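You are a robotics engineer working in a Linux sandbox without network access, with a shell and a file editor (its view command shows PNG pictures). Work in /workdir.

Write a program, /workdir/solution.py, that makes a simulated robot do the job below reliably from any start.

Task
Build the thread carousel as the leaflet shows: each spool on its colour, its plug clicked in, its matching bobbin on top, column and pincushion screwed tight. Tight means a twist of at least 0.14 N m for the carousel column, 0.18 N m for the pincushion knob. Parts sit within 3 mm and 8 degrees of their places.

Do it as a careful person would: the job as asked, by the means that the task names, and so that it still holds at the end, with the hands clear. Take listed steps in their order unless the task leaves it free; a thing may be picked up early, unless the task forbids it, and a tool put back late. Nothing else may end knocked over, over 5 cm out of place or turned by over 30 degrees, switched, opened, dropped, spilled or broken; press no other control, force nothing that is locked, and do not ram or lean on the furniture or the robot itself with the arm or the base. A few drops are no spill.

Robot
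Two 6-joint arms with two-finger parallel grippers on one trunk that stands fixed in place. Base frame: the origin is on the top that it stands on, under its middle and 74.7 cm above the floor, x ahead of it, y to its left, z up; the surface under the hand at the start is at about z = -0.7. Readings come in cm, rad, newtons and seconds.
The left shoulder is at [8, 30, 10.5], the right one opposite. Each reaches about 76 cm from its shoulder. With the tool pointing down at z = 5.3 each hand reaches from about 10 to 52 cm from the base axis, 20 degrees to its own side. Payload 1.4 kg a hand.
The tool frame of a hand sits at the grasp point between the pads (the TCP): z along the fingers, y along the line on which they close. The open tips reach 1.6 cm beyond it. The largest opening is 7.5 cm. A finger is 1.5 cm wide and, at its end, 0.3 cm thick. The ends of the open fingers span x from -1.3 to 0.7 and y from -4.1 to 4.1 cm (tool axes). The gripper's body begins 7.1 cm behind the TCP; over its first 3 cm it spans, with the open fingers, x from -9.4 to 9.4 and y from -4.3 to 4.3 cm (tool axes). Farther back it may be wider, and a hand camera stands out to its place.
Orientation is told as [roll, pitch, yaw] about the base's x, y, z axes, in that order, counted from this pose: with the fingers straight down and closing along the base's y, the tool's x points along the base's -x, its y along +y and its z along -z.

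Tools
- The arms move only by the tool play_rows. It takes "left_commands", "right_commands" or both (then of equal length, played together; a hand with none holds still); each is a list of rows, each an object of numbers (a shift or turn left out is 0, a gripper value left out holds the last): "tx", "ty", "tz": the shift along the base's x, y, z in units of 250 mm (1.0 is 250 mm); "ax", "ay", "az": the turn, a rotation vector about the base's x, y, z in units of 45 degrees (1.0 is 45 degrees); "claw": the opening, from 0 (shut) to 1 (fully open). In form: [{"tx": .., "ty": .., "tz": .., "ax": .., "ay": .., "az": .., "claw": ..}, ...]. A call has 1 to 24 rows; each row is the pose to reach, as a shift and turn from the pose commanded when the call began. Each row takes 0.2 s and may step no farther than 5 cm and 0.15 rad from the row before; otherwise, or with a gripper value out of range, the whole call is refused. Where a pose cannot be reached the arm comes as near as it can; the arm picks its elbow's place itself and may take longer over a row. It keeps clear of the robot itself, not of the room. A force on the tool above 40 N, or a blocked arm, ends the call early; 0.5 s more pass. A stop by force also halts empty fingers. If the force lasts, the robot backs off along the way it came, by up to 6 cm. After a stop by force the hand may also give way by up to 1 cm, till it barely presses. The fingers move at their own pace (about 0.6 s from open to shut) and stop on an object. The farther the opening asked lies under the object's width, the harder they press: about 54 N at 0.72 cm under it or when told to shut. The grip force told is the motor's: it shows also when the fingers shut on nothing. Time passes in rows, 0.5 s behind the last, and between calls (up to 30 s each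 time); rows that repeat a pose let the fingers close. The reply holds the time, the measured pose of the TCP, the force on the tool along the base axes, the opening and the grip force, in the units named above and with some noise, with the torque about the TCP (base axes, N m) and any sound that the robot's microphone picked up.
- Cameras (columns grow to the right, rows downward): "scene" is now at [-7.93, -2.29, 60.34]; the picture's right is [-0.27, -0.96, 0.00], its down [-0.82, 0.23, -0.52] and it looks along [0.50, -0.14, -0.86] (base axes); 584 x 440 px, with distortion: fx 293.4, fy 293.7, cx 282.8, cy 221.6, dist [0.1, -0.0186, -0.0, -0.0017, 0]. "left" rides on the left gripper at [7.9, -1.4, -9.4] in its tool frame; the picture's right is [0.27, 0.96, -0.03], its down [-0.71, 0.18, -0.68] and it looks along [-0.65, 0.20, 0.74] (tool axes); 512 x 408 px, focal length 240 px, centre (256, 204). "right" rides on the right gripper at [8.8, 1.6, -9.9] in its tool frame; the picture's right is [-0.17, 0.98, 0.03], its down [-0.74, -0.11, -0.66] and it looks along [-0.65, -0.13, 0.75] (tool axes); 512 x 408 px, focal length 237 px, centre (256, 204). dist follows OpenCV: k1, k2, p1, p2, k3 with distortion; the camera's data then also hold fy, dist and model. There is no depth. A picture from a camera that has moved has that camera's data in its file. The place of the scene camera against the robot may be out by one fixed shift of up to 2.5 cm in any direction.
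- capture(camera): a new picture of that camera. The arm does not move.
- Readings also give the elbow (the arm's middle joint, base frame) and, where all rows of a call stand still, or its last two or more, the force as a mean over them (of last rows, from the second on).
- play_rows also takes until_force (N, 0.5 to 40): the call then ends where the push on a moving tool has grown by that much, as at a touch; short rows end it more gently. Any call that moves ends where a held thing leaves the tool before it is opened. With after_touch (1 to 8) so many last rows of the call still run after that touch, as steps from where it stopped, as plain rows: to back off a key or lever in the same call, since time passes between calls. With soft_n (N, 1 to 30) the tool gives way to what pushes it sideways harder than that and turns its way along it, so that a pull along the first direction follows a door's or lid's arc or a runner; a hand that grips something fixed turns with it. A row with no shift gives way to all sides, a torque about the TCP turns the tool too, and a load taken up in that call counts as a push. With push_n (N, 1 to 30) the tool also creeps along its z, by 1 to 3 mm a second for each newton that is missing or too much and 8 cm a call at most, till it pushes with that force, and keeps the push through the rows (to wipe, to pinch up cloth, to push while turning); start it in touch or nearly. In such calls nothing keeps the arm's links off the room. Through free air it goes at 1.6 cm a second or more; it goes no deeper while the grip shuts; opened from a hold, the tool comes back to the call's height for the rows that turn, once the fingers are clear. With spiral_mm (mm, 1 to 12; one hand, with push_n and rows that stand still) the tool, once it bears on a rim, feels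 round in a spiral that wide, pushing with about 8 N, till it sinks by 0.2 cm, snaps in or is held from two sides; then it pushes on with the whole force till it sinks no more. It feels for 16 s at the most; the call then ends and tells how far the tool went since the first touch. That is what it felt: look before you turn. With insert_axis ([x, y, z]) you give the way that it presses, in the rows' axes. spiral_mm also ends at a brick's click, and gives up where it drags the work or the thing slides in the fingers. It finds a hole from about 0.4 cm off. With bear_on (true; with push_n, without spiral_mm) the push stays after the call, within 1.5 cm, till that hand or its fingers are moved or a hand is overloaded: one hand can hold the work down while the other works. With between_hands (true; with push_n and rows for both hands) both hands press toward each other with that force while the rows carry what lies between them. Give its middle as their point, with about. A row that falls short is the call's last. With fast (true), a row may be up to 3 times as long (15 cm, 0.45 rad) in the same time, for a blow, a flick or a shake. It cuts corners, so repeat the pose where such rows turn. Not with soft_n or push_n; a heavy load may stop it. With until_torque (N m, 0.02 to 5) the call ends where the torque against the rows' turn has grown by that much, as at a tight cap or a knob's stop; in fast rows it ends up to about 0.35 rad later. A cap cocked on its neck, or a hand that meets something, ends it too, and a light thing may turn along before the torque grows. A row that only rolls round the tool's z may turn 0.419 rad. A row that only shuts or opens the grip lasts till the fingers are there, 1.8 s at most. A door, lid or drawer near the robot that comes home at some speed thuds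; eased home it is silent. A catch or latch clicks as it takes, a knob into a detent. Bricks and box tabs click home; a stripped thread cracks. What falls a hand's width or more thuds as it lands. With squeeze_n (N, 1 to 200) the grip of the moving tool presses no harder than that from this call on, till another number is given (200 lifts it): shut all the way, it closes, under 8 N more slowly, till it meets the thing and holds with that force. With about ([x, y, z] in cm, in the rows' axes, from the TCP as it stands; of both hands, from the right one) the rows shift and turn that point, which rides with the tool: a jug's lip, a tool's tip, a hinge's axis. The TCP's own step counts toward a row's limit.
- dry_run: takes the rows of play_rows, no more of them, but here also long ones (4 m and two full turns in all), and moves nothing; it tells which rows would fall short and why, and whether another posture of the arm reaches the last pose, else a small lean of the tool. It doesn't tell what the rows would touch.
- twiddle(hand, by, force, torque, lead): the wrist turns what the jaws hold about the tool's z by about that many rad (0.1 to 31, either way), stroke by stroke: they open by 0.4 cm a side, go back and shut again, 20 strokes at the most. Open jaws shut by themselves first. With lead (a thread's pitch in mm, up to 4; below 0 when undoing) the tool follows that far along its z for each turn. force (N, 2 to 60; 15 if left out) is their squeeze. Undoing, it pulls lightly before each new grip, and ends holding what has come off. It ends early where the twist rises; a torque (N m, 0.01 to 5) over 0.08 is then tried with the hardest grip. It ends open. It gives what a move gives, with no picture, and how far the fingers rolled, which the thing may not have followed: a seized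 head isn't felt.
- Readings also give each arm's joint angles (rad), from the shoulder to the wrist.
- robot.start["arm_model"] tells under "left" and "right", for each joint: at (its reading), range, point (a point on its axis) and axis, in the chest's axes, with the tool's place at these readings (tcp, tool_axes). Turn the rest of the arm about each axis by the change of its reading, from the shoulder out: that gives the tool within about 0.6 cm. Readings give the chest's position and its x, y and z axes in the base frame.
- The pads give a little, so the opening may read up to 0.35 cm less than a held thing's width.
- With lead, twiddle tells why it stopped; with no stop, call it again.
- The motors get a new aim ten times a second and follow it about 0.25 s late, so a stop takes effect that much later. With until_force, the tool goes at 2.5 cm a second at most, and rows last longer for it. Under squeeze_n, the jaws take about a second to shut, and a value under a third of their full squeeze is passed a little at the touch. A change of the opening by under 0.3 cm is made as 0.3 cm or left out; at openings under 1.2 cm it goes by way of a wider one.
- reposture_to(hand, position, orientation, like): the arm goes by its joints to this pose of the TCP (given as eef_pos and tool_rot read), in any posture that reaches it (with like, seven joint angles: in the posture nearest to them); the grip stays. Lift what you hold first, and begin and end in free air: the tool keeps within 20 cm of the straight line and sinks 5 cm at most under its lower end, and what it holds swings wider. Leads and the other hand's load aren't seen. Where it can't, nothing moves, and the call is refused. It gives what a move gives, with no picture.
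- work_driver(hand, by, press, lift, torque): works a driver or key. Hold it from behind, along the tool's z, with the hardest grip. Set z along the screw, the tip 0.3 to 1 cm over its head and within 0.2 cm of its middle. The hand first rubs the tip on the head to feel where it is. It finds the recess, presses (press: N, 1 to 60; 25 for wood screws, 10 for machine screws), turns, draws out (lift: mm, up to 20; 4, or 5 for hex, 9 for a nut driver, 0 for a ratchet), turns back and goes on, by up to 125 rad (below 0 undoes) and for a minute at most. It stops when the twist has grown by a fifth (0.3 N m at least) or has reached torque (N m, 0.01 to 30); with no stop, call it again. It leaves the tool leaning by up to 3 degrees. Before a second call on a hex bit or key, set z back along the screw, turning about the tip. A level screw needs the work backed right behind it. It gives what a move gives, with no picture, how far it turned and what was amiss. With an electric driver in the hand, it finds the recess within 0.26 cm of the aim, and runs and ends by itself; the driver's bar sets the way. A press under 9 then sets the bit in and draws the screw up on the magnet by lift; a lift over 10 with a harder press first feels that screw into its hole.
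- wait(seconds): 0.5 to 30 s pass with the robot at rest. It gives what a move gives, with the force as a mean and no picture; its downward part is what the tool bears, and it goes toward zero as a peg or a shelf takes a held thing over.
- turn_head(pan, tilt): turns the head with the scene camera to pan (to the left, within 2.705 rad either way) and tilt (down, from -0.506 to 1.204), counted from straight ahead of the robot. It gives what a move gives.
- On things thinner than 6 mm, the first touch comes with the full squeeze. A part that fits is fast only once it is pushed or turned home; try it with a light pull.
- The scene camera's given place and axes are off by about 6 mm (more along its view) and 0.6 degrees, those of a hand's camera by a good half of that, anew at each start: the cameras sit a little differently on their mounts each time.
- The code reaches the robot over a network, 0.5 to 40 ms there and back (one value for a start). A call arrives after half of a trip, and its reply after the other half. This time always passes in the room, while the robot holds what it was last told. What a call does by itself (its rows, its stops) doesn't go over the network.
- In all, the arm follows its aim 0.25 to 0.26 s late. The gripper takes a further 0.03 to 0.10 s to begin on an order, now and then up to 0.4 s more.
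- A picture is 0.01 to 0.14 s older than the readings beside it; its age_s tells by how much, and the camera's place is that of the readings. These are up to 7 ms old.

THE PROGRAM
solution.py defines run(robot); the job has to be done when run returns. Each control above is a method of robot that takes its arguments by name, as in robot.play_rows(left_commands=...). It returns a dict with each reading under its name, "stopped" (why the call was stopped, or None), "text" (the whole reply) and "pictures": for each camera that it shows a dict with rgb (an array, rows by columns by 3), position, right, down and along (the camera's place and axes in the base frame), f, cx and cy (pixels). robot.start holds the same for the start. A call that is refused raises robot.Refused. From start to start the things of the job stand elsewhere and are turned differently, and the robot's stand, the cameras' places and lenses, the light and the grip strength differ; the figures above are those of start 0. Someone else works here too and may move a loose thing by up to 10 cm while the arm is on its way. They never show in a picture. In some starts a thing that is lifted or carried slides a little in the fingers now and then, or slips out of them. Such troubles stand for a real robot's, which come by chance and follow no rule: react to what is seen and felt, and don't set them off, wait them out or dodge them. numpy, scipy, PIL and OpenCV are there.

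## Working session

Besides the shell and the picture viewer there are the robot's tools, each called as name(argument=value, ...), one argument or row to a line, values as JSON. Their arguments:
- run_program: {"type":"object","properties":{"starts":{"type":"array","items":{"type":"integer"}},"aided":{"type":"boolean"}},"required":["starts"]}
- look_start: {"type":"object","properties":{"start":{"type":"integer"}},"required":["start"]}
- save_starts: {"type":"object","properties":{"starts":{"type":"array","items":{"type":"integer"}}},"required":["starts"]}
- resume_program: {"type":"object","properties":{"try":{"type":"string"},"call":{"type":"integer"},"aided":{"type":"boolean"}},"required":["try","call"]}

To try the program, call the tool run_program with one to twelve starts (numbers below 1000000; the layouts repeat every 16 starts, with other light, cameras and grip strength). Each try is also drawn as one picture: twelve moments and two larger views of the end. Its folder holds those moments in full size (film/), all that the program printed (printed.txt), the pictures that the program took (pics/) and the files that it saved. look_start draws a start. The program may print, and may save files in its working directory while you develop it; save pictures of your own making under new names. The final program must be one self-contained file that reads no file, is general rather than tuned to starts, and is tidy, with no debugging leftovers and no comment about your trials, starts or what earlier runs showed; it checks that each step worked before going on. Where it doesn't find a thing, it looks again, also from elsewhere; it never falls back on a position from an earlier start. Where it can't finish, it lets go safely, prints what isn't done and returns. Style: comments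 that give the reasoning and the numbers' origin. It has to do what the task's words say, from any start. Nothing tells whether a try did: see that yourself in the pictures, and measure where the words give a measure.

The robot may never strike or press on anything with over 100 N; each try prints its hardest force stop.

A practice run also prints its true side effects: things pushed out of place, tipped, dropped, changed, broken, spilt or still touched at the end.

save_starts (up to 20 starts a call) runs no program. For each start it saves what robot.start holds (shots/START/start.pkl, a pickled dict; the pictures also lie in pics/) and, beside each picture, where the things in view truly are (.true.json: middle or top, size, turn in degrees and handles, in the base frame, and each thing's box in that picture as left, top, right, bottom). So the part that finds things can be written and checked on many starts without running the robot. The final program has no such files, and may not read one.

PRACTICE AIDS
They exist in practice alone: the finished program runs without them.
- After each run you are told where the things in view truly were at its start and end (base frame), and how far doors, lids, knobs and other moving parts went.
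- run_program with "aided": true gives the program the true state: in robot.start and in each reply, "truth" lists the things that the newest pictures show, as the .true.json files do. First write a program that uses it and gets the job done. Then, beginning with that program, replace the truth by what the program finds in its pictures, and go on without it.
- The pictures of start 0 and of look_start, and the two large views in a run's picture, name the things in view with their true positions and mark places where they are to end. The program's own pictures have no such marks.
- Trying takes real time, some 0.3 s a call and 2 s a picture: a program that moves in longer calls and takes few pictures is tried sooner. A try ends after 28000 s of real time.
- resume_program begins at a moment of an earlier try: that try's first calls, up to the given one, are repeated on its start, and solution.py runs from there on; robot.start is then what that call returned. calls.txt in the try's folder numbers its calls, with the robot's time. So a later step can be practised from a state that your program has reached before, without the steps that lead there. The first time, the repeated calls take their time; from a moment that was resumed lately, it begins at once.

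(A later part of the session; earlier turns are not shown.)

View /workdir/runs/002_start1/pics/000_scene.png

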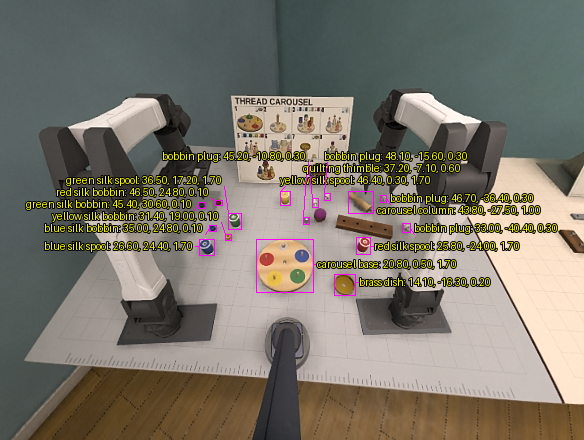

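```bash
cd /workdir && mkdir -p tmp && python3 -c "
import pickle,cv2,numpy as np,json
for g in range(4):
    ims=[]
    for s in range(4*g,4*g+4):
        d=pickle.load(open(f'shots/{s}/start.pkl','rb'))
        p=d['pictures']['scene']
        print(s,p['rgb'].shape,p['f'],p['position'],p.get('dist'),d['head pan, tilt'],[ (d['pictures'][c]['rgb'].shape,d['pictures'][c]['f']) for c in ('left','right')])
        im=cv2.resize(p['rgb'][...,::-1],(876,660),interpolation=cv2.INTER_CUBIC)
        cv2.putText(im,str(s),(10,30),0,1,(0,255,255),2)
        ims.append(im)
    cv2.imwrite(f'tmp/g{g}.png',np.vstack([np.hstack(ims[:2]),np.hstack(ims[2:])]))
"
python3 - <<E
import json
for s in range(16):
    T={}
    for c in ('scene','left','right'):
        for t in json.load(open(f'/workdir/shots/{s}/pics/000_{c}.true.json'))['things']:
            T[(t['name'],tuple(t.get('centre',t.get('top',[]))))]=t
    print('---',s)
    for k,t in T.items(): print('  ',{a:b for a,b in t.items() if a!='box'}.values())
E
```

```text
0 (440, 584, 3) 293.4 [-7.93 -2.29 60.34] [ 0.1    -0.0186 -0.     -0.0017  0.    ] [-0.276, 1.028] [((408, 512, 3), 239.9), ((408, 512, 3), 237.0)]
1 (440, 584, 3) 220.1 [-6.74 -0.36 61.25] [ 0.0492 -0.0157 -0.0013  0.0004  0.    ] [-0.038, 0.925] [((408, 512, 3), 298.9), ((408, 512, 3), 287.4)]
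2 (440, 584, 3) 234.8 [-7.66  1.5  60.43] [ 0.0605 -0.0124  0.0001 -0.0014  0.    ] [0.178, 1.018] [((408, 512, 3), 247.8), ((408, 512, 3), 273.6)]
3 (440, 584, 3) 220.9 [-7.88  1.59 60.25] [ 0.0893 -0.0284  0.0007 -0.0001  0.    ] [0.192, 1.04] [((408, 512, 3), 300.1), ((408, 512, 3), 271.5)]
4 (440, 584, 3) 280.6 [-7.27  0.41 60.69] [ 0.0529 -0.0076  0.002  -0.0017  0.    ] [0.047, 0.986] [((408, 512, 3), 286.9), ((408, 512, 3), 276.3)]
5 (440, 584, 3) 292.2 [-8.53 -1.8  59.75] [ 0.0926 -0.0255  0.0004 -0.0007  0.    ] [-0.236, 1.103] [((408, 512, 3), 239.4), ((408, 512, 3), 284.3)]
6 (440, 584, 3) 234.4 [-7.94  0.81 60.09] [ 0.1    -0.0267  0.0005  0.0003  0.    ] [0.099, 1.059] [((408, 512, 3), 257.4), ((408, 512, 3), 249.0)]
7 (440, 584, 3) 283.1 [-7.17  0.26 60.79] [ 0.091  -0.0311  0.0004  0.0001  0.    ] [0.03, 0.977] [((408, 512, 3), 274.5), ((408, 512, 3), 284.3)]
8 (440, 584, 3) 214.2 [-6.63 -0.68 61.39] [ 0.0931 -0.0286  0.0009 -0.0001  0.    ] [-0.073, 0.909] [((408, 512, 3), 263.3), ((408, 512, 3), 290.4)]
9 (440, 584, 3) 241.4 [-8.39  1.42 59.79] [ 0.0768 -0.0295 -0.0008  0.0008  0.    ] [0.185, 1.096] [((408, 512, 3), 263.7), ((408, 512, 3), 238.6)]
10 (440, 584, 3) 249.6 [-7.4   0.   60.55] [ 0.0721 -0.0275  0.0009 -0.0016  0.    ] [0.0, 1.004] [((408, 512, 3), 295.5), ((408, 512, 3), 242.6)]
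11 (440, 584, 3) 267.8 [-7.75 -3.31 60.84] [ 0.047  -0.0075 -0.0003  0.0011  0.    ] [-0.38, 0.97] [((408, 512, 3), 248.8), ((408, 512, 3), 289.6)]
12 (440, 584, 3) 266.5 [-6.61  1.09 61.47] [ 0.1    -0.0224  0.0006  0.0001  0.    ] [0.115, 0.902] [((408, 512, 3), 250.3), ((408, 512, 3), 290.3)]
13 (440, 584, 3) 258.9 [-6.95 -2.04 61.26] [ 0.0936 -0.013   0.0008  0.      0.    ] [-0.222, 0.925] [((408, 512, 3), 245.6), ((408, 512, 3), 288.4)]
14 (440, 584, 3) 272.4 [-7.300e+00 -6.000e-02  6.065e+01] [ 0.1    -0.0294 -0.0008 -0.0005  0.    ] [-0.007, 0.991] [((408, 512, 3), 284.1), ((408, 512, 3), 287.0)]
15 (440, 584, 3) 223.0 [-7.56  1.88 60.6 ] [ 0.1    -0.0215  0.0027  0.0006  0.    ] [0.22, 0.998] [((408, 512, 3), 247.6), ((408, 512, 3), 244.0)]
--- 0
   dict_values(['carousel base', [34.3, -12.4, 1.5], [16.8, 16.8, 4.4], -102.0, 0, [-0.7, 3.7]])
   dict_values(['red silk spool', [13.9, 4.4, 1.5], [3.3, 3.3, 4.5], -87.0, 0, [-0.7, 3.8]])
   dict_values(['red silk bobbin', [38.8, 5.6, -0.1], [2.1, 2.1, 1.2], 90.0, 0, [-0.7, 0.5]])
   dict_values(['yellow silk spool', [46.8, 2.6, 1.5], [3.3, 3.3, 4.5], 5.0, 0, [-0.7, 3.8]])
   dict_values(['yellow silk bobbin', [35.9, 13.2, -0.1], [2.1, 2.1, 1.2], -75.0, 0, [-0.7, 0.5]])
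   dict_values(['green silk spool', [50.2, 17.2, 1.5], [3.3, 3.3, 4.5], 178.0, 0, [-0.7, 3.8]])
   dict_values(['green silk bobbin', [39.3, 22.6, -0.1], [2.1, 2.1, 1.2], 83.0, 0, [-0.7, 0.5]])
   dict_values(['blue silk spool', [26.5, 2.1, 1.5], [3.3, 3.3, 4.5], -72.0, 0, [-0.7, 3.8]])
   dict_values(['blue silk bobbin', [39.6, 0.5, -0.1], [2.1, 2.1, 1.2], -71.0, 0, [-0.7, 0.5]])
   dict_values(['quilting thimble', [51.4, -1.0, 0.4], [2.0, 2.0, 2.2], -148.0, 0, [-0.7, 1.4]])
   dict_values(['brass dish', [40.6, -38.0, 0.0], [5.8, 5.8, 1.4], -169.0, 0, [-0.7, 0.7]])
   dict_values(['bobbin plug', [46.8, -27.1, 0.1], [1.8, 1.8, 3.7], -158.0, 96, [-1.1, 1.4]])
   dict_values(['bobbin plug', [18.1, -17.7, 0.1], [1.8, 1.8, 3.7], -97.0, 96, [-1.1, 1.4]])
   dict_values(['bobbin plug', [20.0, -30.3, 0.1], [1.8, 1.8, 3.7], -177.0, 96, [-1.1, 1.4]])
   dict_values(['bobbin plug', [51.7, -48.9, 0.1], [1.8, 1.8, 3.7], -72.0, 96, [-1.1, 1.4]])
   dict_values(['carousel column', [39.1, -26.7, 0.8], [3.2, 3.2, 10.3], -71.0, 91, [-0.8, 2.5]])
--- 1
   dict_values(['carousel base', [20.8, 0.5, 1.7], [16.8, 16.8, 4.4], 94.0, 0, [-0.5, 3.9]])
   dict_values(['red silk spool', [25.8, -24.0, 1.7], [3.3, 3.3, 4.5], 80.0, 0, [-0.5, 4.0]])
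   dict_values(['red silk bobbin', [46.5, 24.8, 0.1], [2.1, 2.1, 1.2], 88.0, 0, [-0.5, 0.7]])
   dict_values(['yellow silk spool', [46.4, 0.3, 1.7], [3.3, 3.3, 4.5], 123.0, 0, [-0.5, 4.0]])
   dict_values(['yellow silk bobbin', [31.4, 19.0, 0.1], [2.1, 2.1, 1.2], 93.0, 0, [-0.5, 0.7]])
   dict_values(['green silk spool', [36.5, 17.2, 1.7], [3.3, 3.3, 4.5], 38.0, 0, [-0.5, 4.0]])
   dict_values(['green silk bobbin', [45.4, 30.6, 0.1], [2.1, 2.1, 1.2], 168.0, 0, [-0.5, 0.7]])
   dict_values(['blue silk spool', [26.6, 24.4, 1.7], [3.3, 3.3, 4.5], -141.0, 0, [-0.5, 4.0]])
   dict_values(['blue silk bobbin', [35.0, 24.8, 0.1], [2.1, 2.1, 1.2], -129.0, 0, [-0.5, 0.7]])
   dict_values(['quilting thimble', [37.2, -7.1, 0.6], [2.0, 2.0, 2.2], 171.0, 0, [-0.5, 1.6]])
   dict_values(['brass dish', [14.1, -16.3, 0.2], [5.8, 5.8, 1.4], 80.0, 0, [-0.5, 0.9]])
   dict_values(['bobbin plug', [33.0, -40.4, 0.3], [1.8, 1.8, 3.7], -43.0, 96, [-0.9, 1.6]])
   dict_values(['bobbin plug', [48.1, -15.6, 0.3], [1.8, 1.8, 3.7], -164.0, 96, [-0.9, 1.6]])
   dict_values(['bobbin plug', [45.2, -10.8, 0.3], [1.8, 1.8, 3.7], -121.0, 96, [-0.9, 1.6]])
   dict_values(['bobbin plug', [46.7, -36.4, 0.3], [1.8, 1.8, 3.7], -59.0, 96, [-0.9, 1.6]])
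   dict_values(['carousel column', [43.8, -27.5, 1.0], [3.2, 3.2, 10.3], -146.0, 91, [-0.6, 2.7]])
--- 2
   dict_values(['carousel base', [42.2, 18.3, 1.8], [16.8, 16.8, 4.4], -107.0, 0, [-0.4, 4.0]])
   dict_values(['red silk spool', [24.4, 29.1, 1.8], [3.3, 3.3, 4.5], 133.0, 0, [-0.4, 4.1]])
   dict_values(['red silk bobbin', [44.7, 40.4, 0.2], [2.1, 2.1, 1.2], -110.0, 0, [-0.4, 0.8]])
   dict_values(['yellow silk spool', [43.5, -22.1, 1.8], [3.3, 3.3, 4.5], 33.0, 0, [-0.4, 4.1]])
   dict_values(['yellow silk bobbin', [16.1, 27.4, 0.2], [2.1, 2.1, 1.2], 119.0, 0, [-0.4, 0.8]])
   dict_values(['green silk spool', [31.3, 56.1, 1.8], [3.3, 3.3, 4.5], -55.0, 0, [-0.4, 4.1]])
   dict_values(['green silk bobbin', [17.8, 21.3, 0.2], [2.1, 2.1, 1.2], 47.0, 0, [-0.4, 0.8]])
   dict_values(['blue silk spool', [38.7, 43.7, 1.8], [3.3, 3.3, 4.5], -31.0, 0, [-0.4, 4.1]])
   dict_values(['blue silk bobbin', [37.3, 39.1, 0.2], [2.1, 2.1, 1.2], 7.0, 0, [-0.4, 0.8]])
   dict_values(['quilting thimble', [28.9, 22.4, 0.7], [2.0, 2.0, 2.2], -126.0, 0, [-0.4, 1.7]])
   dict_values(['brass dish', [47.2, 1.1, 0.3], [5.8, 5.8, 1.4], -147.0, 0, [-0.4, 1.0]])
   dict_values(['bobbin plug', [15.3, -4.7, 0.4], [1.8, 1.8, 3.7], 157.0, 96, [-0.8, 1.7]])
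   dict_values(['bobbin plug', [25.5, -1.2, 0.4], [1.8, 1.8, 3.7], -129.0, 96, [-0.8, 1.7]])
   dict_values(['bobbin plug', [52.8, -9.0, 0.4], [1.8, 1.8, 3.7], -56.0, 96, [-0.8, 1.7]])
   dict_values(['bobbin plug', [29.7, -4.1, 0.4], [1.8, 1.8, 3.7], -175.0, 96, [-0.8, 1.7]])
   dict_values(['carousel column', [15.8, 12.2, 1.1], [3.2, 3.2, 10.3], -54.0, 91, [-0.5, 2.8]])
--- 3
   dict_values(['carousel base', [34.8, 1.0, 1.9], [16.8, 16.8, 4.4], -100.0, 0, [-0.3, 4.1]])
   dict_values(['red silk spool', [40.1, 13.0, 2.0], [3.3, 3.3, 4.5], 145.0, 0, [-0.3, 4.2]])
   dict_values(['red silk bobbin', [39.7, 28.0, 0.3], [2.1, 2.1, 1.2], -157.0, 0, [-0.3, 0.9]])
   dict_values(['yellow silk spool', [35.7, 33.9, 2.0], [3.3, 3.3, 4.5], -101.0, 0, [-0.3, 4.2]])
   dict_values(['yellow silk bobbin', [57.4, 24.1, 0.3], [2.1, 2.1, 1.2], 153.0, 0, [-0.3, 0.9]])
   dict_values(['green silk spool', [33.1, 15.3, 2.0], [3.3, 3.3, 4.5], 161.0, 0, [-0.3, 4.2]])
   dict_values(['green silk bobbin', [45.6, 21.7, 0.3], [2.1, 2.1, 1.2], -158.0, 0, [-0.3, 0.9]])
   dict_values(['blue silk spool', [30.2, 36.2, 2.0], [3.3, 3.3, 4.5], 152.0, 0, [-0.3, 4.2]])
   dict_values(['blue silk bobbin', [26.3, 18.0, 0.3], [2.1, 2.1, 1.2], 136.0, 0, [-0.3, 0.9]])
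   dict_values(['quilting thimble', [22.0, -5.2, 0.8], [2.0, 2.0, 2.2], -128.0, 0, [-0.3, 1.9]])
   dict_values(['brass dish', [42.7, -35.7, 0.4], [5.8, 5.8, 1.4], 148.0, 0, [-0.3, 1.1]])
   dict_values(['bobbin plug', [47.0, -27.7, 0.6], [1.8, 1.8, 3.7], -53.0, 96, [-0.7, 1.8]])
   dict_values(['bobbin plug', [23.3, 13.0, 0.6], [1.8, 1.8, 3.7], 109.0, 96, [-0.7, 1.8]])
   dict_values(['bobbin plug', [45.9, -8.8, 0.6], [1.8, 1.8, 3.7], -148.0, 96, [-0.7, 1.8]])
   dict_values(['bobbin plug', [10.9, -19.6, 0.6], [1.8, 1.8, 3.7], -148.0, 96, [-0.7, 1.8]])
   dict_values(['carousel column', [19.7, -15.2, 1.3], [3.2, 3.2, 10.3], -88.0, 91, [-0.4, 2.9]])
--- 4
   dict_values(['carousel base', [31.1, -4.9, 2.0], [16.8, 16.8, 4.4], -109.0, 0, [-0.2, 4.2]])
   dict_values(['red silk spool', [14.9, 9.1, 2.0], [3.3, 3.3, 4.5], -36.0, 0, [-0.2, 4.3]])
   dict_values(['red silk bobbin', [38.0, 33.3, 0.3], [2.1, 2.1, 1.2], 157.0, 0, [-0.2, 0.9]])
   dict_values(['yellow silk spool', [29.7, 33.6, 2.0], [3.3, 3.3, 4.5], 16.0, 0, [-0.2, 4.3]])
   dict_values(['yellow silk bobbin', [27.1, -16.6, 0.3], [2.1, 2.1, 1.2], -14.0, 0, [-0.2, 0.9]])
   dict_values(['green silk spool', [15.4, -27.9, 2.0], [3.3, 3.3, 4.5], -28.0, 0, [-0.2, 4.3]])
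   dict_values(['green silk bobbin', [27.2, 8.3, 0.3], [2.1, 2.1, 1.2], -10.0, 0, [-0.2, 0.9]])
   dict_values(['blue silk spool', [34.4, 13.5, 2.0], [3.3, 3.3, 4.5], 153.0, 0, [-0.2, 4.3]])
   dict_values(['blue silk bobbin', [54.2, 25.2, 0.3], [2.1, 2.1, 1.2], -83.0, 0, [-0.2, 0.9]])
   dict_values(['quilting thimble', [44.4, -35.2, 0.8], [2.0, 2.0, 2.2], -168.0, 0, [-0.2, 1.9]])
   dict_values(['brass dish', [18.7, -15.6, 0.5], [5.8, 5.8, 1.4], 18.0, 0, [-0.2, 1.2]])
   dict_values(['bobbin plug', [47.3, -28.6, 0.6], [1.8, 1.8, 3.7], 24.0, 96, [-0.6, 1.8]])
   dict_values(['bobbin plug', [39.2, -19.6, 0.6], [1.8, 1.8, 3.7], -158.0, 96, [-0.6, 1.8]])
   dict_values(['bobbin plug', [23.0, -28.8, 0.6], [1.8, 1.8, 3.7], -52.0, 96, [-0.6, 1.8]])
   dict_values(['bobbin plug', [19.1, 2.2, 0.6], [1.8, 1.8, 3.7], 172.0, 96, [-0.6, 1.8]])
   dict_values(['carousel column', [44.9, -6.4, 1.3], [3.2, 3.2, 10.3], 131.0, 91, [-0.4, 3.0]])
--- 5
   dict_values(['carousel base', [35.2, -3.8, 1.3], [16.8, 16.8, 4.4], -83.0, 0, [-0.9, 3.5]])
   dict_values(['red silk bobbin', [22.0, 0.1, -0.3], [2.1, 2.1, 1.2], 127.0, 0, [-0.9, 0.3]])
   dict_values(['yellow silk spool', [49.9, -15.0, 1.4], [3.3, 3.3, 4.5], 157.0, 0, [-0.9, 3.6]])
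   dict_values(['yellow silk bobbin', [48.0, 3.0, -0.3], [2.1, 2.1, 1.2], 167.0, 0, [-0.9, 0.3]])
   dict_values(['green silk spool', [19.3, 22.3, 1.4], [3.3, 3.3, 4.5], 89.0, 0, [-0.9, 3.6]])
   dict_values(['green silk bobbin', [17.1, 25.9, -0.3], [2.1, 2.1, 1.2], 81.0, 0, [-0.9, 0.3]])
   dict_values(['blue silk spool', [36.8, 18.4, 1.4], [3.3, 3.3, 4.5], -7.0, 0, [-0.9, 3.6]])
   dict_values(['blue silk bobbin', [32.0, 7.7, -0.3], [2.1, 2.1, 1.2], 37.0, 0, [-0.9, 0.3]])
   dict_values(['quilting thimble', [40.2, -34.0, 0.2], [2.0, 2.0, 2.2], 128.0, 0, [-0.9, 1.3]])
   dict_values(['brass dish', [58.4, -36.2, -0.2], [5.8, 5.8, 1.4], -117.0, 0, [-0.9, 0.5]])
   dict_values(['bobbin plug', [31.9, -18.4, -0.1], [1.8, 1.8, 3.7], 46.0, 96, [-1.3, 1.2]])
   dict_values(['bobbin plug', [40.4, -27.8, -0.1], [1.8, 1.8, 3.7], -128.0, 96, [-1.3, 1.2]])
   dict_values(['bobbin plug', [46.4, -22.0, -0.1], [1.8, 1.8, 3.7], -11.0, 96, [-1.3, 1.2]])
   dict_values(['bobbin plug', [15.5, -24.6, -0.1], [1.8, 1.8, 3.7], 82.0, 96, [-1.3, 1.2]])
   dict_values(['carousel column', [11.7, -3.6, 0.6], [3.2, 3.2, 10.3], 169.0, 91, [-1.0, 2.3]])
   dict_values(['pincushion knob', [41.7, 25.9, 1.6], [4.2, 4.2, 4.9], 155.0, 0, [-0.9, 4.0]])
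--- 6
   dict_values(['carousel base', [36.7, 15.2, 2.1], [16.8, 16.8, 4.4], -107.0, 0, [-0.1, 4.3]])
   dict_values(['red silk bobbin', [26.1, 28.8, 0.5], [2.1, 2.1, 1.2], 95.0, 0, [-0.1, 1.1]])
   dict_values(['yellow silk spool', [48.3, 8.1, 2.1], [3.3, 3.3, 4.5], 29.0, 0, [-0.1, 4.4]])
   dict_values(['yellow silk bobbin', [45.7, 37.7, 0.5], [2.1, 2.1, 1.2], 52.0, 0, [-0.1, 1.1]])
   dict_values(['green silk bobbin', [16.0, 20.4, 0.5], [2.1, 2.1, 1.2], -160.0, 0, [-0.1, 1.1]])
   dict_values(['blue silk spool', [47.4, -2.8, 2.1], [3.3, 3.3, 4.5], -119.0, 0, [-0.1, 4.4]])
   dict_values(['blue silk bobbin', [48.4, 27.2, 0.5], [2.1, 2.1, 1.2], 103.0, 0, [-0.1, 1.1]])
   dict_values(['quilting thimble', [30.3, -3.2, 1.0], [2.0, 2.0, 2.2], -21.0, 0, [-0.1, 2.0]])
   dict_values(['brass dish', [38.4, -32.3, 0.6], [5.8, 5.8, 1.4], -21.0, 0, [-0.1, 1.3]])
   dict_values(['bobbin plug', [45.8, -14.4, 0.7], [1.8, 1.8, 3.7], 129.0, 96, [-0.5, 2.0]])
   dict_values(['bobbin plug', [42.4, -21.5, 0.7], [1.8, 1.8, 3.7], -122.0, 96, [-0.5, 2.0]])
   dict_values(['bobbin plug', [34.6, 1.5, 0.7], [1.8, 1.8, 3.7], 176.0, 96, [-0.5, 2.0]])
   dict_values(['bobbin plug', [24.0, 1.5, 0.7], [1.8, 1.8, 3.7], -154.0, 96, [-0.5, 2.0]])
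   dict_values(['carousel column', [15.7, -4.9, 1.4], [3.2, 3.2, 10.3], -54.0, 91, [-0.2, 3.1]])
   dict_values(['pincushion knob', [32.8, 44.8, 2.3], [4.2, 4.2, 4.9], -146.0, 0, [-0.1, 4.8]])
   dict_values(['plug block', [36.7, -11.6, 0.9], [18.0, 4.5, 2.0], -97.0, 0, [-0.1, 1.9]])
--- 7
   dict_values(['carousel base', [37.1, -0.4, 2.2], [16.8, 16.8, 4.4], -87.0, 0, [0.0, 4.4]])
   dict_values(['red silk spool', [27.8, 17.3, 2.2], [3.3, 3.3, 4.5], -39.0, 0, [0.0, 4.5]])
   dict_values(['red silk bobbin', [31.4, 25.9, 0.6], [2.1, 2.1, 1.2], 20.0, 0, [0.0, 1.1]])
   dict_values(['yellow silk spool', [40.5, 31.6, 2.2], [3.3, 3.3, 4.5], -40.0, 0, [0.0, 4.5]])
   dict_values(['yellow silk bobbin', [34.3, 36.8, 0.6], [2.1, 2.1, 1.2], -119.0, 0, [0.0, 1.1]])
   dict_values(['green silk spool', [43.8, 18.3, 2.2], [3.3, 3.3, 4.5], -88.0, 0, [0.0, 4.5]])
   dict_values(['green silk bobbin', [19.6, 15.2, 0.6], [2.1, 2.1, 1.2], 157.0, 0, [0.0, 1.1]])
   dict_values(['blue silk spool', [14.4, -23.9, 2.2], [3.3, 3.3, 4.5], 101.0, 0, [0.0, 4.5]])
   dict_values(['blue silk bobbin', [43.0, 12.1, 0.6], [2.1, 2.1, 1.2], 13.0, 0, [0.0, 1.1]])
   dict_values(['quilting thimble', [37.7, 22.3, 1.0], [2.0, 2.0, 2.2], -139.0, 0, [0.0, 2.1]])
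   dict_values(['brass dish', [28.2, -12.6, 0.7], [5.8, 5.8, 1.4], -119.0, 0, [0.0, 1.4]])
   dict_values(['bobbin plug', [26.4, -23.3, 0.8], [1.8, 1.8, 3.7], -104.0, 96, [-0.4, 2.0]])
   dict_values(['bobbin plug', [18.6, -12.1, 0.8], [1.8, 1.8, 3.7], 56.0, 96, [-0.4, 2.0]])
   dict_values(['bobbin plug', [43.3, -19.4, 0.8], [1.8, 1.8, 3.7], 166.0, 96, [-0.4, 2.0]])
   dict_values(['bobbin plug', [50.7, -25.9, 0.8], [1.8, 1.8, 3.7], -168.0, 96, [-0.4, 2.0]])
   dict_values(['carousel column', [28.0, -33.8, 1.5], [3.2, 3.2, 10.3], 101.0, 91, [-0.1, 3.2]])
--- 8
   dict_values(['carousel base', [40.1, -13.5, 2.0], [16.8, 16.8, 4.4], -70.0, 0, [-0.2, 4.2]])
   dict_values(['red silk spool', [35.3, 7.0, 2.1], [3.3, 3.3, 4.5], -26.0, 0, [-0.2, 4.3]])
   dict_values(['red silk bobbin', [45.8, 13.6, 0.4], [2.1, 2.1, 1.2], -114.0, 0, [-0.2, 1.0]])
   dict_values(['yellow silk spool', [33.6, 13.4, 2.1], [3.3, 3.3, 4.5], 74.0, 0, [-0.2, 4.3]])
   dict_values(['yellow silk bobbin', [34.4, -3.0, 0.4], [2.1, 2.1, 1.2], -26.0, 0, [-0.2, 1.0]])
   dict_values(['green silk spool', [46.7, 7.5, 2.1], [3.3, 3.3, 4.5], 86.0, 0, [-0.2, 4.3]])
   dict_values(['green silk bobbin', [35.4, 27.4, 0.4], [2.1, 2.1, 1.2], 116.0, 0, [-0.2, 1.0]])
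   dict_values(['blue silk spool', [20.6, 21.1, 2.1], [3.3, 3.3, 4.5], 180.0, 0, [-0.2, 4.3]])
   dict_values(['blue silk bobbin', [14.4, 8.2, 0.4], [2.1, 2.1, 1.2], 114.0, 0, [-0.2, 1.0]])
   dict_values(['quilting thimble', [23.3, -19.4, 0.9], [2.0, 2.0, 2.2], -60.0, 0, [-0.2, 2.0]])
   dict_values(['brass dish', [39.1, -43.5, 0.5], [5.8, 5.8, 1.4], 108.0, 0, [-0.2, 1.2]])
   dict_values(['bobbin plug', [34.6, -29.1, 0.7], [1.8, 1.8, 3.7], -144.0, 96, [-0.6, 1.9]])
   dict_values(['bobbin plug', [59.5, -36.2, 0.7], [1.8, 1.8, 3.7], 26.0, 96, [-0.6, 1.9]])
   dict_values(['bobbin plug', [27.9, -25.5, 0.7], [1.8, 1.8, 3.7], -66.0, 96, [-0.6, 1.9]])
   dict_values(['bobbin plug', [19.7, -27.8, 0.7], [1.8, 1.8, 3.7], 138.0, 96, [-0.6, 1.9]])
   dict_values(['carousel column', [55.1, -25.6, 1.4], [3.2, 3.2, 10.3], 40.0, 91, [-0.3, 3.0]])
--- 9
   dict_values(['carousel base', [41.8, 6.7, 1.5], [16.8, 16.8, 4.4], -172.0, 0, [-0.7, 3.7]])
   dict_values(['red silk spool', [18.3, 25.0, 1.6], [3.3, 3.3, 4.5], -35.0, 0, [-0.7, 3.8]])
   dict_values(['red silk bobbin', [41.8, 26.1, -0.1], [2.1, 2.1, 1.2], 135.0, 0, [-0.7, 0.5]])
   dict_values(['yellow silk spool', [23.2, 0.7, 1.6], [3.3, 3.3, 4.5], 162.0, 0, [-0.7, 3.8]])
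   dict_values(['yellow silk bobbin', [35.6, 51.7, -0.1], [2.1, 2.1, 1.2], 137.0, 0, [-0.7, 0.5]])
   dict_values(['green silk spool', [38.5, 22.7, 1.6], [3.3, 3.3, 4.5], -90.0, 0, [-0.7, 3.8]])
   dict_values(['green silk bobbin', [27.3, 31.3, -0.1], [2.1, 2.1, 1.2], 157.0, 0, [-0.7, 0.5]])
   dict_values(['blue silk spool', [54.5, 26.9, 1.6], [3.3, 3.3, 4.5], 93.0, 0, [-0.7, 3.8]])
   dict_values(['blue silk bobbin', [37.0, 43.8, -0.1], [2.1, 2.1, 1.2], 108.0, 0, [-0.7, 0.5]])
   dict_values(['quilting thimble', [31.2, -6.7, 0.4], [2.0, 2.0, 2.2], -135.0, 0, [-0.7, 1.5]])
   dict_values(['brass dish', [49.6, -27.0, 0.0], [5.8, 5.8, 1.4], -127.0, 0, [-0.7, 0.7]])
   dict_values(['bobbin plug', [22.5, 15.7, 0.2], [1.8, 1.8, 3.7], -174.0, 96, [-1.1, 1.4]])
   dict_values(['bobbin plug', [52.1, 11.7, 0.2], [1.8, 1.8, 3.7], 112.0, 96, [-1.1, 1.4]])
   dict_values(['bobbin plug', [19.2, 6.1, 0.2], [1.8, 1.8, 3.7], 71.0, 96, [-1.1, 1.4]])
   dict_values(['bobbin plug', [26.6, -26.0, 0.2], [1.8, 1.8, 3.7], -71.0, 96, [-1.1, 1.4]])
   dict_values(['carousel column', [18.2, -20.3, 0.9], [3.2, 3.2, 10.3], 145.0, 91, [-0.8, 2.5]])
--- 10
   dict_values(['carousel base', [18.8, -1.0, 1.8], [16.8, 16.8, 4.4], 0.0, 0, [-0.4, 4.0]])
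   dict_values(['red silk spool', [45.0, 28.1, 1.9], [3.3, 3.3, 4.5], 163.0, 0, [-0.4, 4.1]])
   dict_values(['red silk bobbin', [39.6, 22.2, 0.2], [2.1, 2.1, 1.2], -151.0, 0, [-0.4, 0.8]])
   dict_values(['yellow silk spool', [37.4, 29.6, 1.9], [3.3, 3.3, 4.5], -110.0, 0, [-0.4, 4.1]])
   dict_values(['yellow silk bobbin', [50.5, 22.7, 0.2], [2.1, 2.1, 1.2], 177.0, 0, [-0.4, 0.8]])
   dict_values(['green silk spool', [32.5, 42.1, 1.9], [3.3, 3.3, 4.5], -120.0, 0, [-0.4, 4.1]])
   dict_values(['green silk bobbin', [38.8, 10.2, 0.2], [2.1, 2.1, 1.2], 156.0, 0, [-0.4, 0.8]])
   dict_values(['blue silk spool', [22.9, -28.1, 1.9], [3.3, 3.3, 4.5], 105.0, 0, [-0.4, 4.1]])
   dict_values(['blue silk bobbin', [44.2, 13.3, 0.2], [2.1, 2.1, 1.2], 154.0, 0, [-0.4, 0.8]])
   dict_values(['quilting thimble', [55.7, -32.1, 0.7], [2.0, 2.0, 2.2], 64.0, 0, [-0.4, 1.8]])
   dict_values(['brass dish', [40.9, -31.8, 0.3], [5.8, 5.8, 1.4], -36.0, 0, [-0.4, 1.0]])
   dict_values(['bobbin plug', [50.5, -11.0, 0.5], [1.8, 1.8, 3.7], -45.0, 96, [-0.8, 1.7]])
   dict_values(['bobbin plug', [32.7, -9.6, 0.5], [1.8, 1.8, 3.7], 122.0, 96, [-0.8, 1.7]])
   dict_values(['bobbin plug', [15.4, -20.8, 0.5], [1.8, 1.8, 3.7], -151.0, 96, [-0.8, 1.7]])
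   dict_values(['bobbin plug', [19.5, -35.2, 0.5], [1.8, 1.8, 3.7], -139.0, 96, [-0.8, 1.7]])
   dict_values(['carousel column', [38.0, -1.6, 1.2], [3.2, 3.2, 10.3], 163.0, 91, [-0.5, 2.8]])
--- 11
   dict_values(['carousel base', [24.0, -8.5, 1.6], [16.8, 16.8, 4.4], -108.0, 0, [-0.6, 3.8]])
   dict_values(['red silk spool', [8.5, 7.9, 1.6], [3.3, 3.3, 4.5], -86.0, 0, [-0.6, 3.9]])
   dict_values(['red silk bobbin', [39.6, 24.2, 0.0], [2.1, 2.1, 1.2], 66.0, 0, [-0.6, 0.6]])
   dict_values(['yellow silk spool', [40.3, -1.2, 1.6], [3.3, 3.3, 4.5], 82.0, 0, [-0.6, 3.9]])
   dict_values(['yellow silk bobbin', [30.1, 14.9, 0.0], [2.1, 2.1, 1.2], -64.0, 0, [-0.6, 0.6]])
   dict_values(['green silk spool', [43.6, -12.6, 1.6], [3.3, 3.3, 4.5], 73.0, 0, [-0.6, 3.9]])
   dict_values(['green silk bobbin', [41.5, 8.8, 0.0], [2.1, 2.1, 1.2], 117.0, 0, [-0.6, 0.6]])
   dict_values(['blue silk spool', [67.8, -34.1, 1.6], [3.3, 3.3, 4.5], 2.0, 0, [-0.6, 3.9]])
   dict_values(['blue silk bobbin', [21.5, 6.3, 0.0], [2.1, 2.1, 1.2], -9.0, 0, [-0.6, 0.6]])
   dict_values(['quilting thimble', [29.0, -30.6, 0.5], [2.0, 2.0, 2.2], -12.0, 0, [-0.6, 1.5]])
   dict_values(['brass dish', [49.8, -38.4, 0.1], [5.8, 5.8, 1.4], -98.0, 0, [-0.6, 0.8]])
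   dict_values(['bobbin plug', [26.2, -52.7, 0.2], [1.8, 1.8, 3.7], 177.0, 96, [-1.0, 1.5]])
   dict_values(['bobbin plug', [39.4, -25.7, 0.2], [1.8, 1.8, 3.7], 46.0, 96, [-1.0, 1.5]])
   dict_values(['bobbin plug', [17.5, -27.5, 0.2], [1.8, 1.8, 3.7], 157.0, 96, [-1.0, 1.5]])
   dict_values(['bobbin plug', [46.7, -46.2, 0.2], [1.8, 1.8, 3.7], 85.0, 96, [-1.0, 1.5]])
   dict_values(['carousel column', [48.4, -32.1, 0.9], [3.2, 3.2, 10.3], -148.0, 91, [-0.7, 2.6]])
--- 12
   dict_values(['carousel base', [34.0, -1.1, 1.7], [16.8, 16.8, 4.4], -91.0, 0, [-0.5, 3.9]])
   dict_values(['red silk spool', [37.2, 19.1, 1.7], [3.3, 3.3, 4.5], 21.0, 0, [-0.5, 4.0]])
   dict_values(['red silk bobbin', [48.7, -8.7, 0.1], [2.1, 2.1, 1.2], -8.0, 0, [-0.5, 0.6]])
   dict_values(['yellow silk bobbin', [45.2, 18.5, 0.1], [2.1, 2.1, 1.2], 103.0, 0, [-0.5, 0.6]])
   dict_values(['green silk spool', [41.5, 38.3, 1.7], [3.3, 3.3, 4.5], -155.0, 0, [-0.5, 4.0]])
   dict_values(['green silk bobbin', [27.4, 29.2, 0.1], [2.1, 2.1, 1.2], 51.0, 0, [-0.5, 0.6]])
   dict_values(['blue silk spool', [58.4, -35.1, 1.7], [3.3, 3.3, 4.5], -91.0, 0, [-0.5, 4.0]])
   dict_values(['blue silk bobbin', [33.4, 14.1, 0.1], [2.1, 2.1, 1.2], 80.0, 0, [-0.5, 0.6]])
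   dict_values(['quilting thimble', [15.5, -15.5, 0.5], [2.0, 2.0, 2.2], -91.0, 0, [-0.5, 1.6]])
   dict_values(['brass dish', [14.5, -0.1, 0.2], [5.8, 5.8, 1.4], -103.0, 0, [-0.5, 0.9]])
   dict_values(['bobbin plug', [44.8, -29.4, 0.3], [1.8, 1.8, 3.7], -164.0, 96, [-0.9, 1.5]])
   dict_values(['bobbin plug', [49.8, -18.2, 0.3], [1.8, 1.8, 3.7], 45.0, 96, [-0.9, 1.5]])
   dict_values(['bobbin plug', [30.3, -16.0, 0.3], [1.8, 1.8, 3.7], -53.0, 96, [-0.9, 1.5]])
   dict_values(['bobbin plug', [23.8, -21.8, 0.3], [1.8, 1.8, 3.7], -119.0, 96, [-0.9, 1.5]])
   dict_values(['carousel column', [26.5, -31.6, 1.0], [3.2, 3.2, 10.3], -162.0, 91, [-0.6, 2.7]])
   dict_values(['pincushion knob', [26.9, 19.4, 1.9], [4.2, 4.2, 4.9], 27.0, 0, [-0.5, 4.4]])
--- 13
   dict_values(['carousel base', [39.1, -9.4, 1.5], [16.8, 16.8, 4.4], -10.0, 0, [-0.7, 3.7]])
   dict_values(['red silk spool', [25.7, -0.7, 1.5], [3.3, 3.3, 4.5], 77.0, 0, [-0.7, 3.8]])
   dict_values(['red silk bobbin', [37.7, 30.3, -0.1], [2.1, 2.1, 1.2], 77.0, 0, [-0.7, 0.5]])
   dict_values(['yellow silk spool', [37.0, 8.7, 1.5], [3.3, 3.3, 4.5], -128.0, 0, [-0.7, 3.8]])
   dict_values(['yellow silk bobbin', [19.7, 5.2, -0.1], [2.1, 2.1, 1.2], -125.0, 0, [-0.7, 0.5]])
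   dict_values(['green silk spool', [42.1, 24.0, 1.5], [3.3, 3.3, 4.5], -129.0, 0, [-0.7, 3.8]])
   dict_values(['green silk bobbin', [42.7, 36.9, -0.1], [2.1, 2.1, 1.2], -140.0, 0, [-0.7, 0.5]])
   dict_values(['blue silk spool', [19.8, 19.5, 1.5], [3.3, 3.3, 4.5], 86.0, 0, [-0.7, 3.8]])
   dict_values(['blue silk bobbin', [30.1, 19.3, -0.1], [2.1, 2.1, 1.2], 74.0, 0, [-0.7, 0.5]])
   dict_values(['quilting thimble', [14.5, 1.8, 0.4], [2.0, 2.0, 2.2], 67.0, 0, [-0.7, 1.4]])
   dict_values(['brass dish', [29.2, -50.4, 0.0], [5.8, 5.8, 1.4], 49.0, 0, [-0.7, 0.7]])
   dict_values(['bobbin plug', [46.0, -27.1, 0.1], [1.8, 1.8, 3.7], -53.0, 96, [-1.1, 1.4]])
   dict_values(['bobbin plug', [44.8, -31.6, 0.1], [1.8, 1.8, 3.7], -42.0, 96, [-1.1, 1.4]])
   dict_values(['bobbin plug', [14.3, -6.6, 0.1], [1.8, 1.8, 3.7], -73.0, 96, [-1.1, 1.4]])
   dict_values(['bobbin plug', [13.0, -28.9, 0.1], [1.8, 1.8, 3.7], -137.0, 96, [-1.1, 1.4]])
   dict_values(['carousel column', [13.6, -13.5, 0.8], [3.2, 3.2, 10.3], -7.0, 91, [-0.8, 2.5]])
--- 14
   dict_values(['carousel base', [38.4, 1.5, 1.3], [16.8, 16.8, 4.4], -115.0, 0, [-0.9, 3.5]])
   dict_values(['red silk spool', [25.7, 10.1, 1.4], [3.3, 3.3, 4.5], -177.0, 0, [-0.9, 3.6]])
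   dict_values(['red silk bobbin', [44.8, 28.3, -0.3], [2.1, 2.1, 1.2], 132.0, 0, [-0.9, 0.3]])
   dict_values(['yellow silk spool', [41.2, 20.0, 1.4], [3.3, 3.3, 4.5], 153.0, 0, [-0.9, 3.6]])
   dict_values(['yellow silk bobbin', [34.1, 13.2, -0.3], [2.1, 2.1, 1.2], -3.0, 0, [-0.9, 0.3]])
   dict_values(['green silk spool', [57.4, 29.3, 1.4], [3.3, 3.3, 4.5], 1.0, 0, [-0.9, 3.6]])
   dict_values(['green silk bobbin', [50.0, -4.0, -0.3], [2.1, 2.1, 1.2], 94.0, 0, [-0.9, 0.3]])
   dict_values(['blue silk spool', [52.0, 8.6, 1.4], [3.3, 3.3, 4.5], 12.0, 0, [-0.9, 3.6]])
   dict_values(['blue silk bobbin', [46.2, 11.9, -0.3], [2.1, 2.1, 1.2], -83.0, 0, [-0.9, 0.3]])
   dict_values(['quilting thimble', [20.2, 5.2, 0.2], [2.0, 2.0, 2.2], 18.0, 0, [-0.9, 1.3]])
   dict_values(['brass dish', [52.1, -32.8, -0.2], [5.8, 5.8, 1.4], -26.0, 0, [-0.9, 0.5]])
   dict_values(['bobbin plug', [17.8, -20.1, 0.0], [1.8, 1.8, 3.7], -73.0, 96, [-1.3, 1.2]])
   dict_values(['bobbin plug', [27.4, -16.9, 0.0], [1.8, 1.8, 3.7], -61.0, 96, [-1.3, 1.2]])
   dict_values(['bobbin plug', [23.1, -30.4, 0.0], [1.8, 1.8, 3.7], -126.0, 96, [-1.3, 1.2]])
   dict_values(['bobbin plug', [12.9, 2.6, 0.0], [1.8, 1.8, 3.7], 100.0, 96, [-1.3, 1.2]])
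   dict_values(['carousel column', [40.3, -31.2, 0.7], [3.2, 3.2, 10.3], 109.0, 91, [-1.0, 2.3]])
--- 15
   dict_values(['carousel base', [27.7, 15.6, 2.0], [16.8, 16.8, 4.4], 153.0, 0, [-0.2, 4.2]])
   dict_values(['red silk spool', [8.9, -3.3, 2.0], [3.3, 3.3, 4.5], 102.0, 0, [-0.2, 4.3]])
   dict_values(['red silk bobbin', [44.1, 9.4, 0.4], [2.1, 2.1, 1.2], 173.0, 0, [-0.2, 1.0]])
   dict_values(['yellow silk spool', [42.3, 33.7, 2.0], [3.3, 3.3, 4.5], -61.0, 0, [-0.2, 4.3]])
   dict_values(['yellow silk bobbin', [46.0, 24.0, 0.4], [2.1, 2.1, 1.2], -139.0, 0, [-0.2, 1.0]])
   dict_values(['green silk spool', [41.0, 48.2, 2.0], [3.3, 3.3, 4.5], -32.0, 0, [-0.2, 4.3]])
   dict_values(['green silk bobbin', [54.3, 13.4, 0.4], [2.1, 2.1, 1.2], -169.0, 0, [-0.2, 1.0]])
   dict_values(['blue silk spool', [47.8, 16.2, 2.0], [3.3, 3.3, 4.5], 81.0, 0, [-0.2, 4.3]])
   dict_values(['blue silk bobbin', [61.1, 34.6, 0.4], [2.1, 2.1, 1.2], 110.0, 0, [-0.2, 1.0]])
   dict_values(['quilting thimble', [36.7, 3.1, 0.9], [2.0, 2.0, 2.2], 143.0, 0, [-0.2, 1.9]])
   dict_values(['brass dish', [45.3, -14.1, 0.5], [5.8, 5.8, 1.4], -146.0, 0, [-0.2, 1.2]])
   dict_values(['bobbin plug', [32.0, -3.0, 0.6], [1.8, 1.8, 3.7], -15.0, 96, [-0.6, 1.9]])
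   dict_values(['bobbin plug', [44.8, -34.7, 0.6], [1.8, 1.8, 3.7], -159.0, 96, [-0.6, 1.9]])
   dict_values(['bobbin plug', [48.8, -29.9, 0.6], [1.8, 1.8, 3.7], -115.0, 96, [-0.6, 1.9]])
   dict_values(['bobbin plug', [24.2, -4.3, 0.6], [1.8, 1.8, 3.7], 116.0, 96, [-0.6, 1.9]])
   dict_values(['carousel column', [23.9, -28.5, 1.3], [3.2, 3.2, 10.3], -27.0, 91, [-0.3, 3.0]])
```

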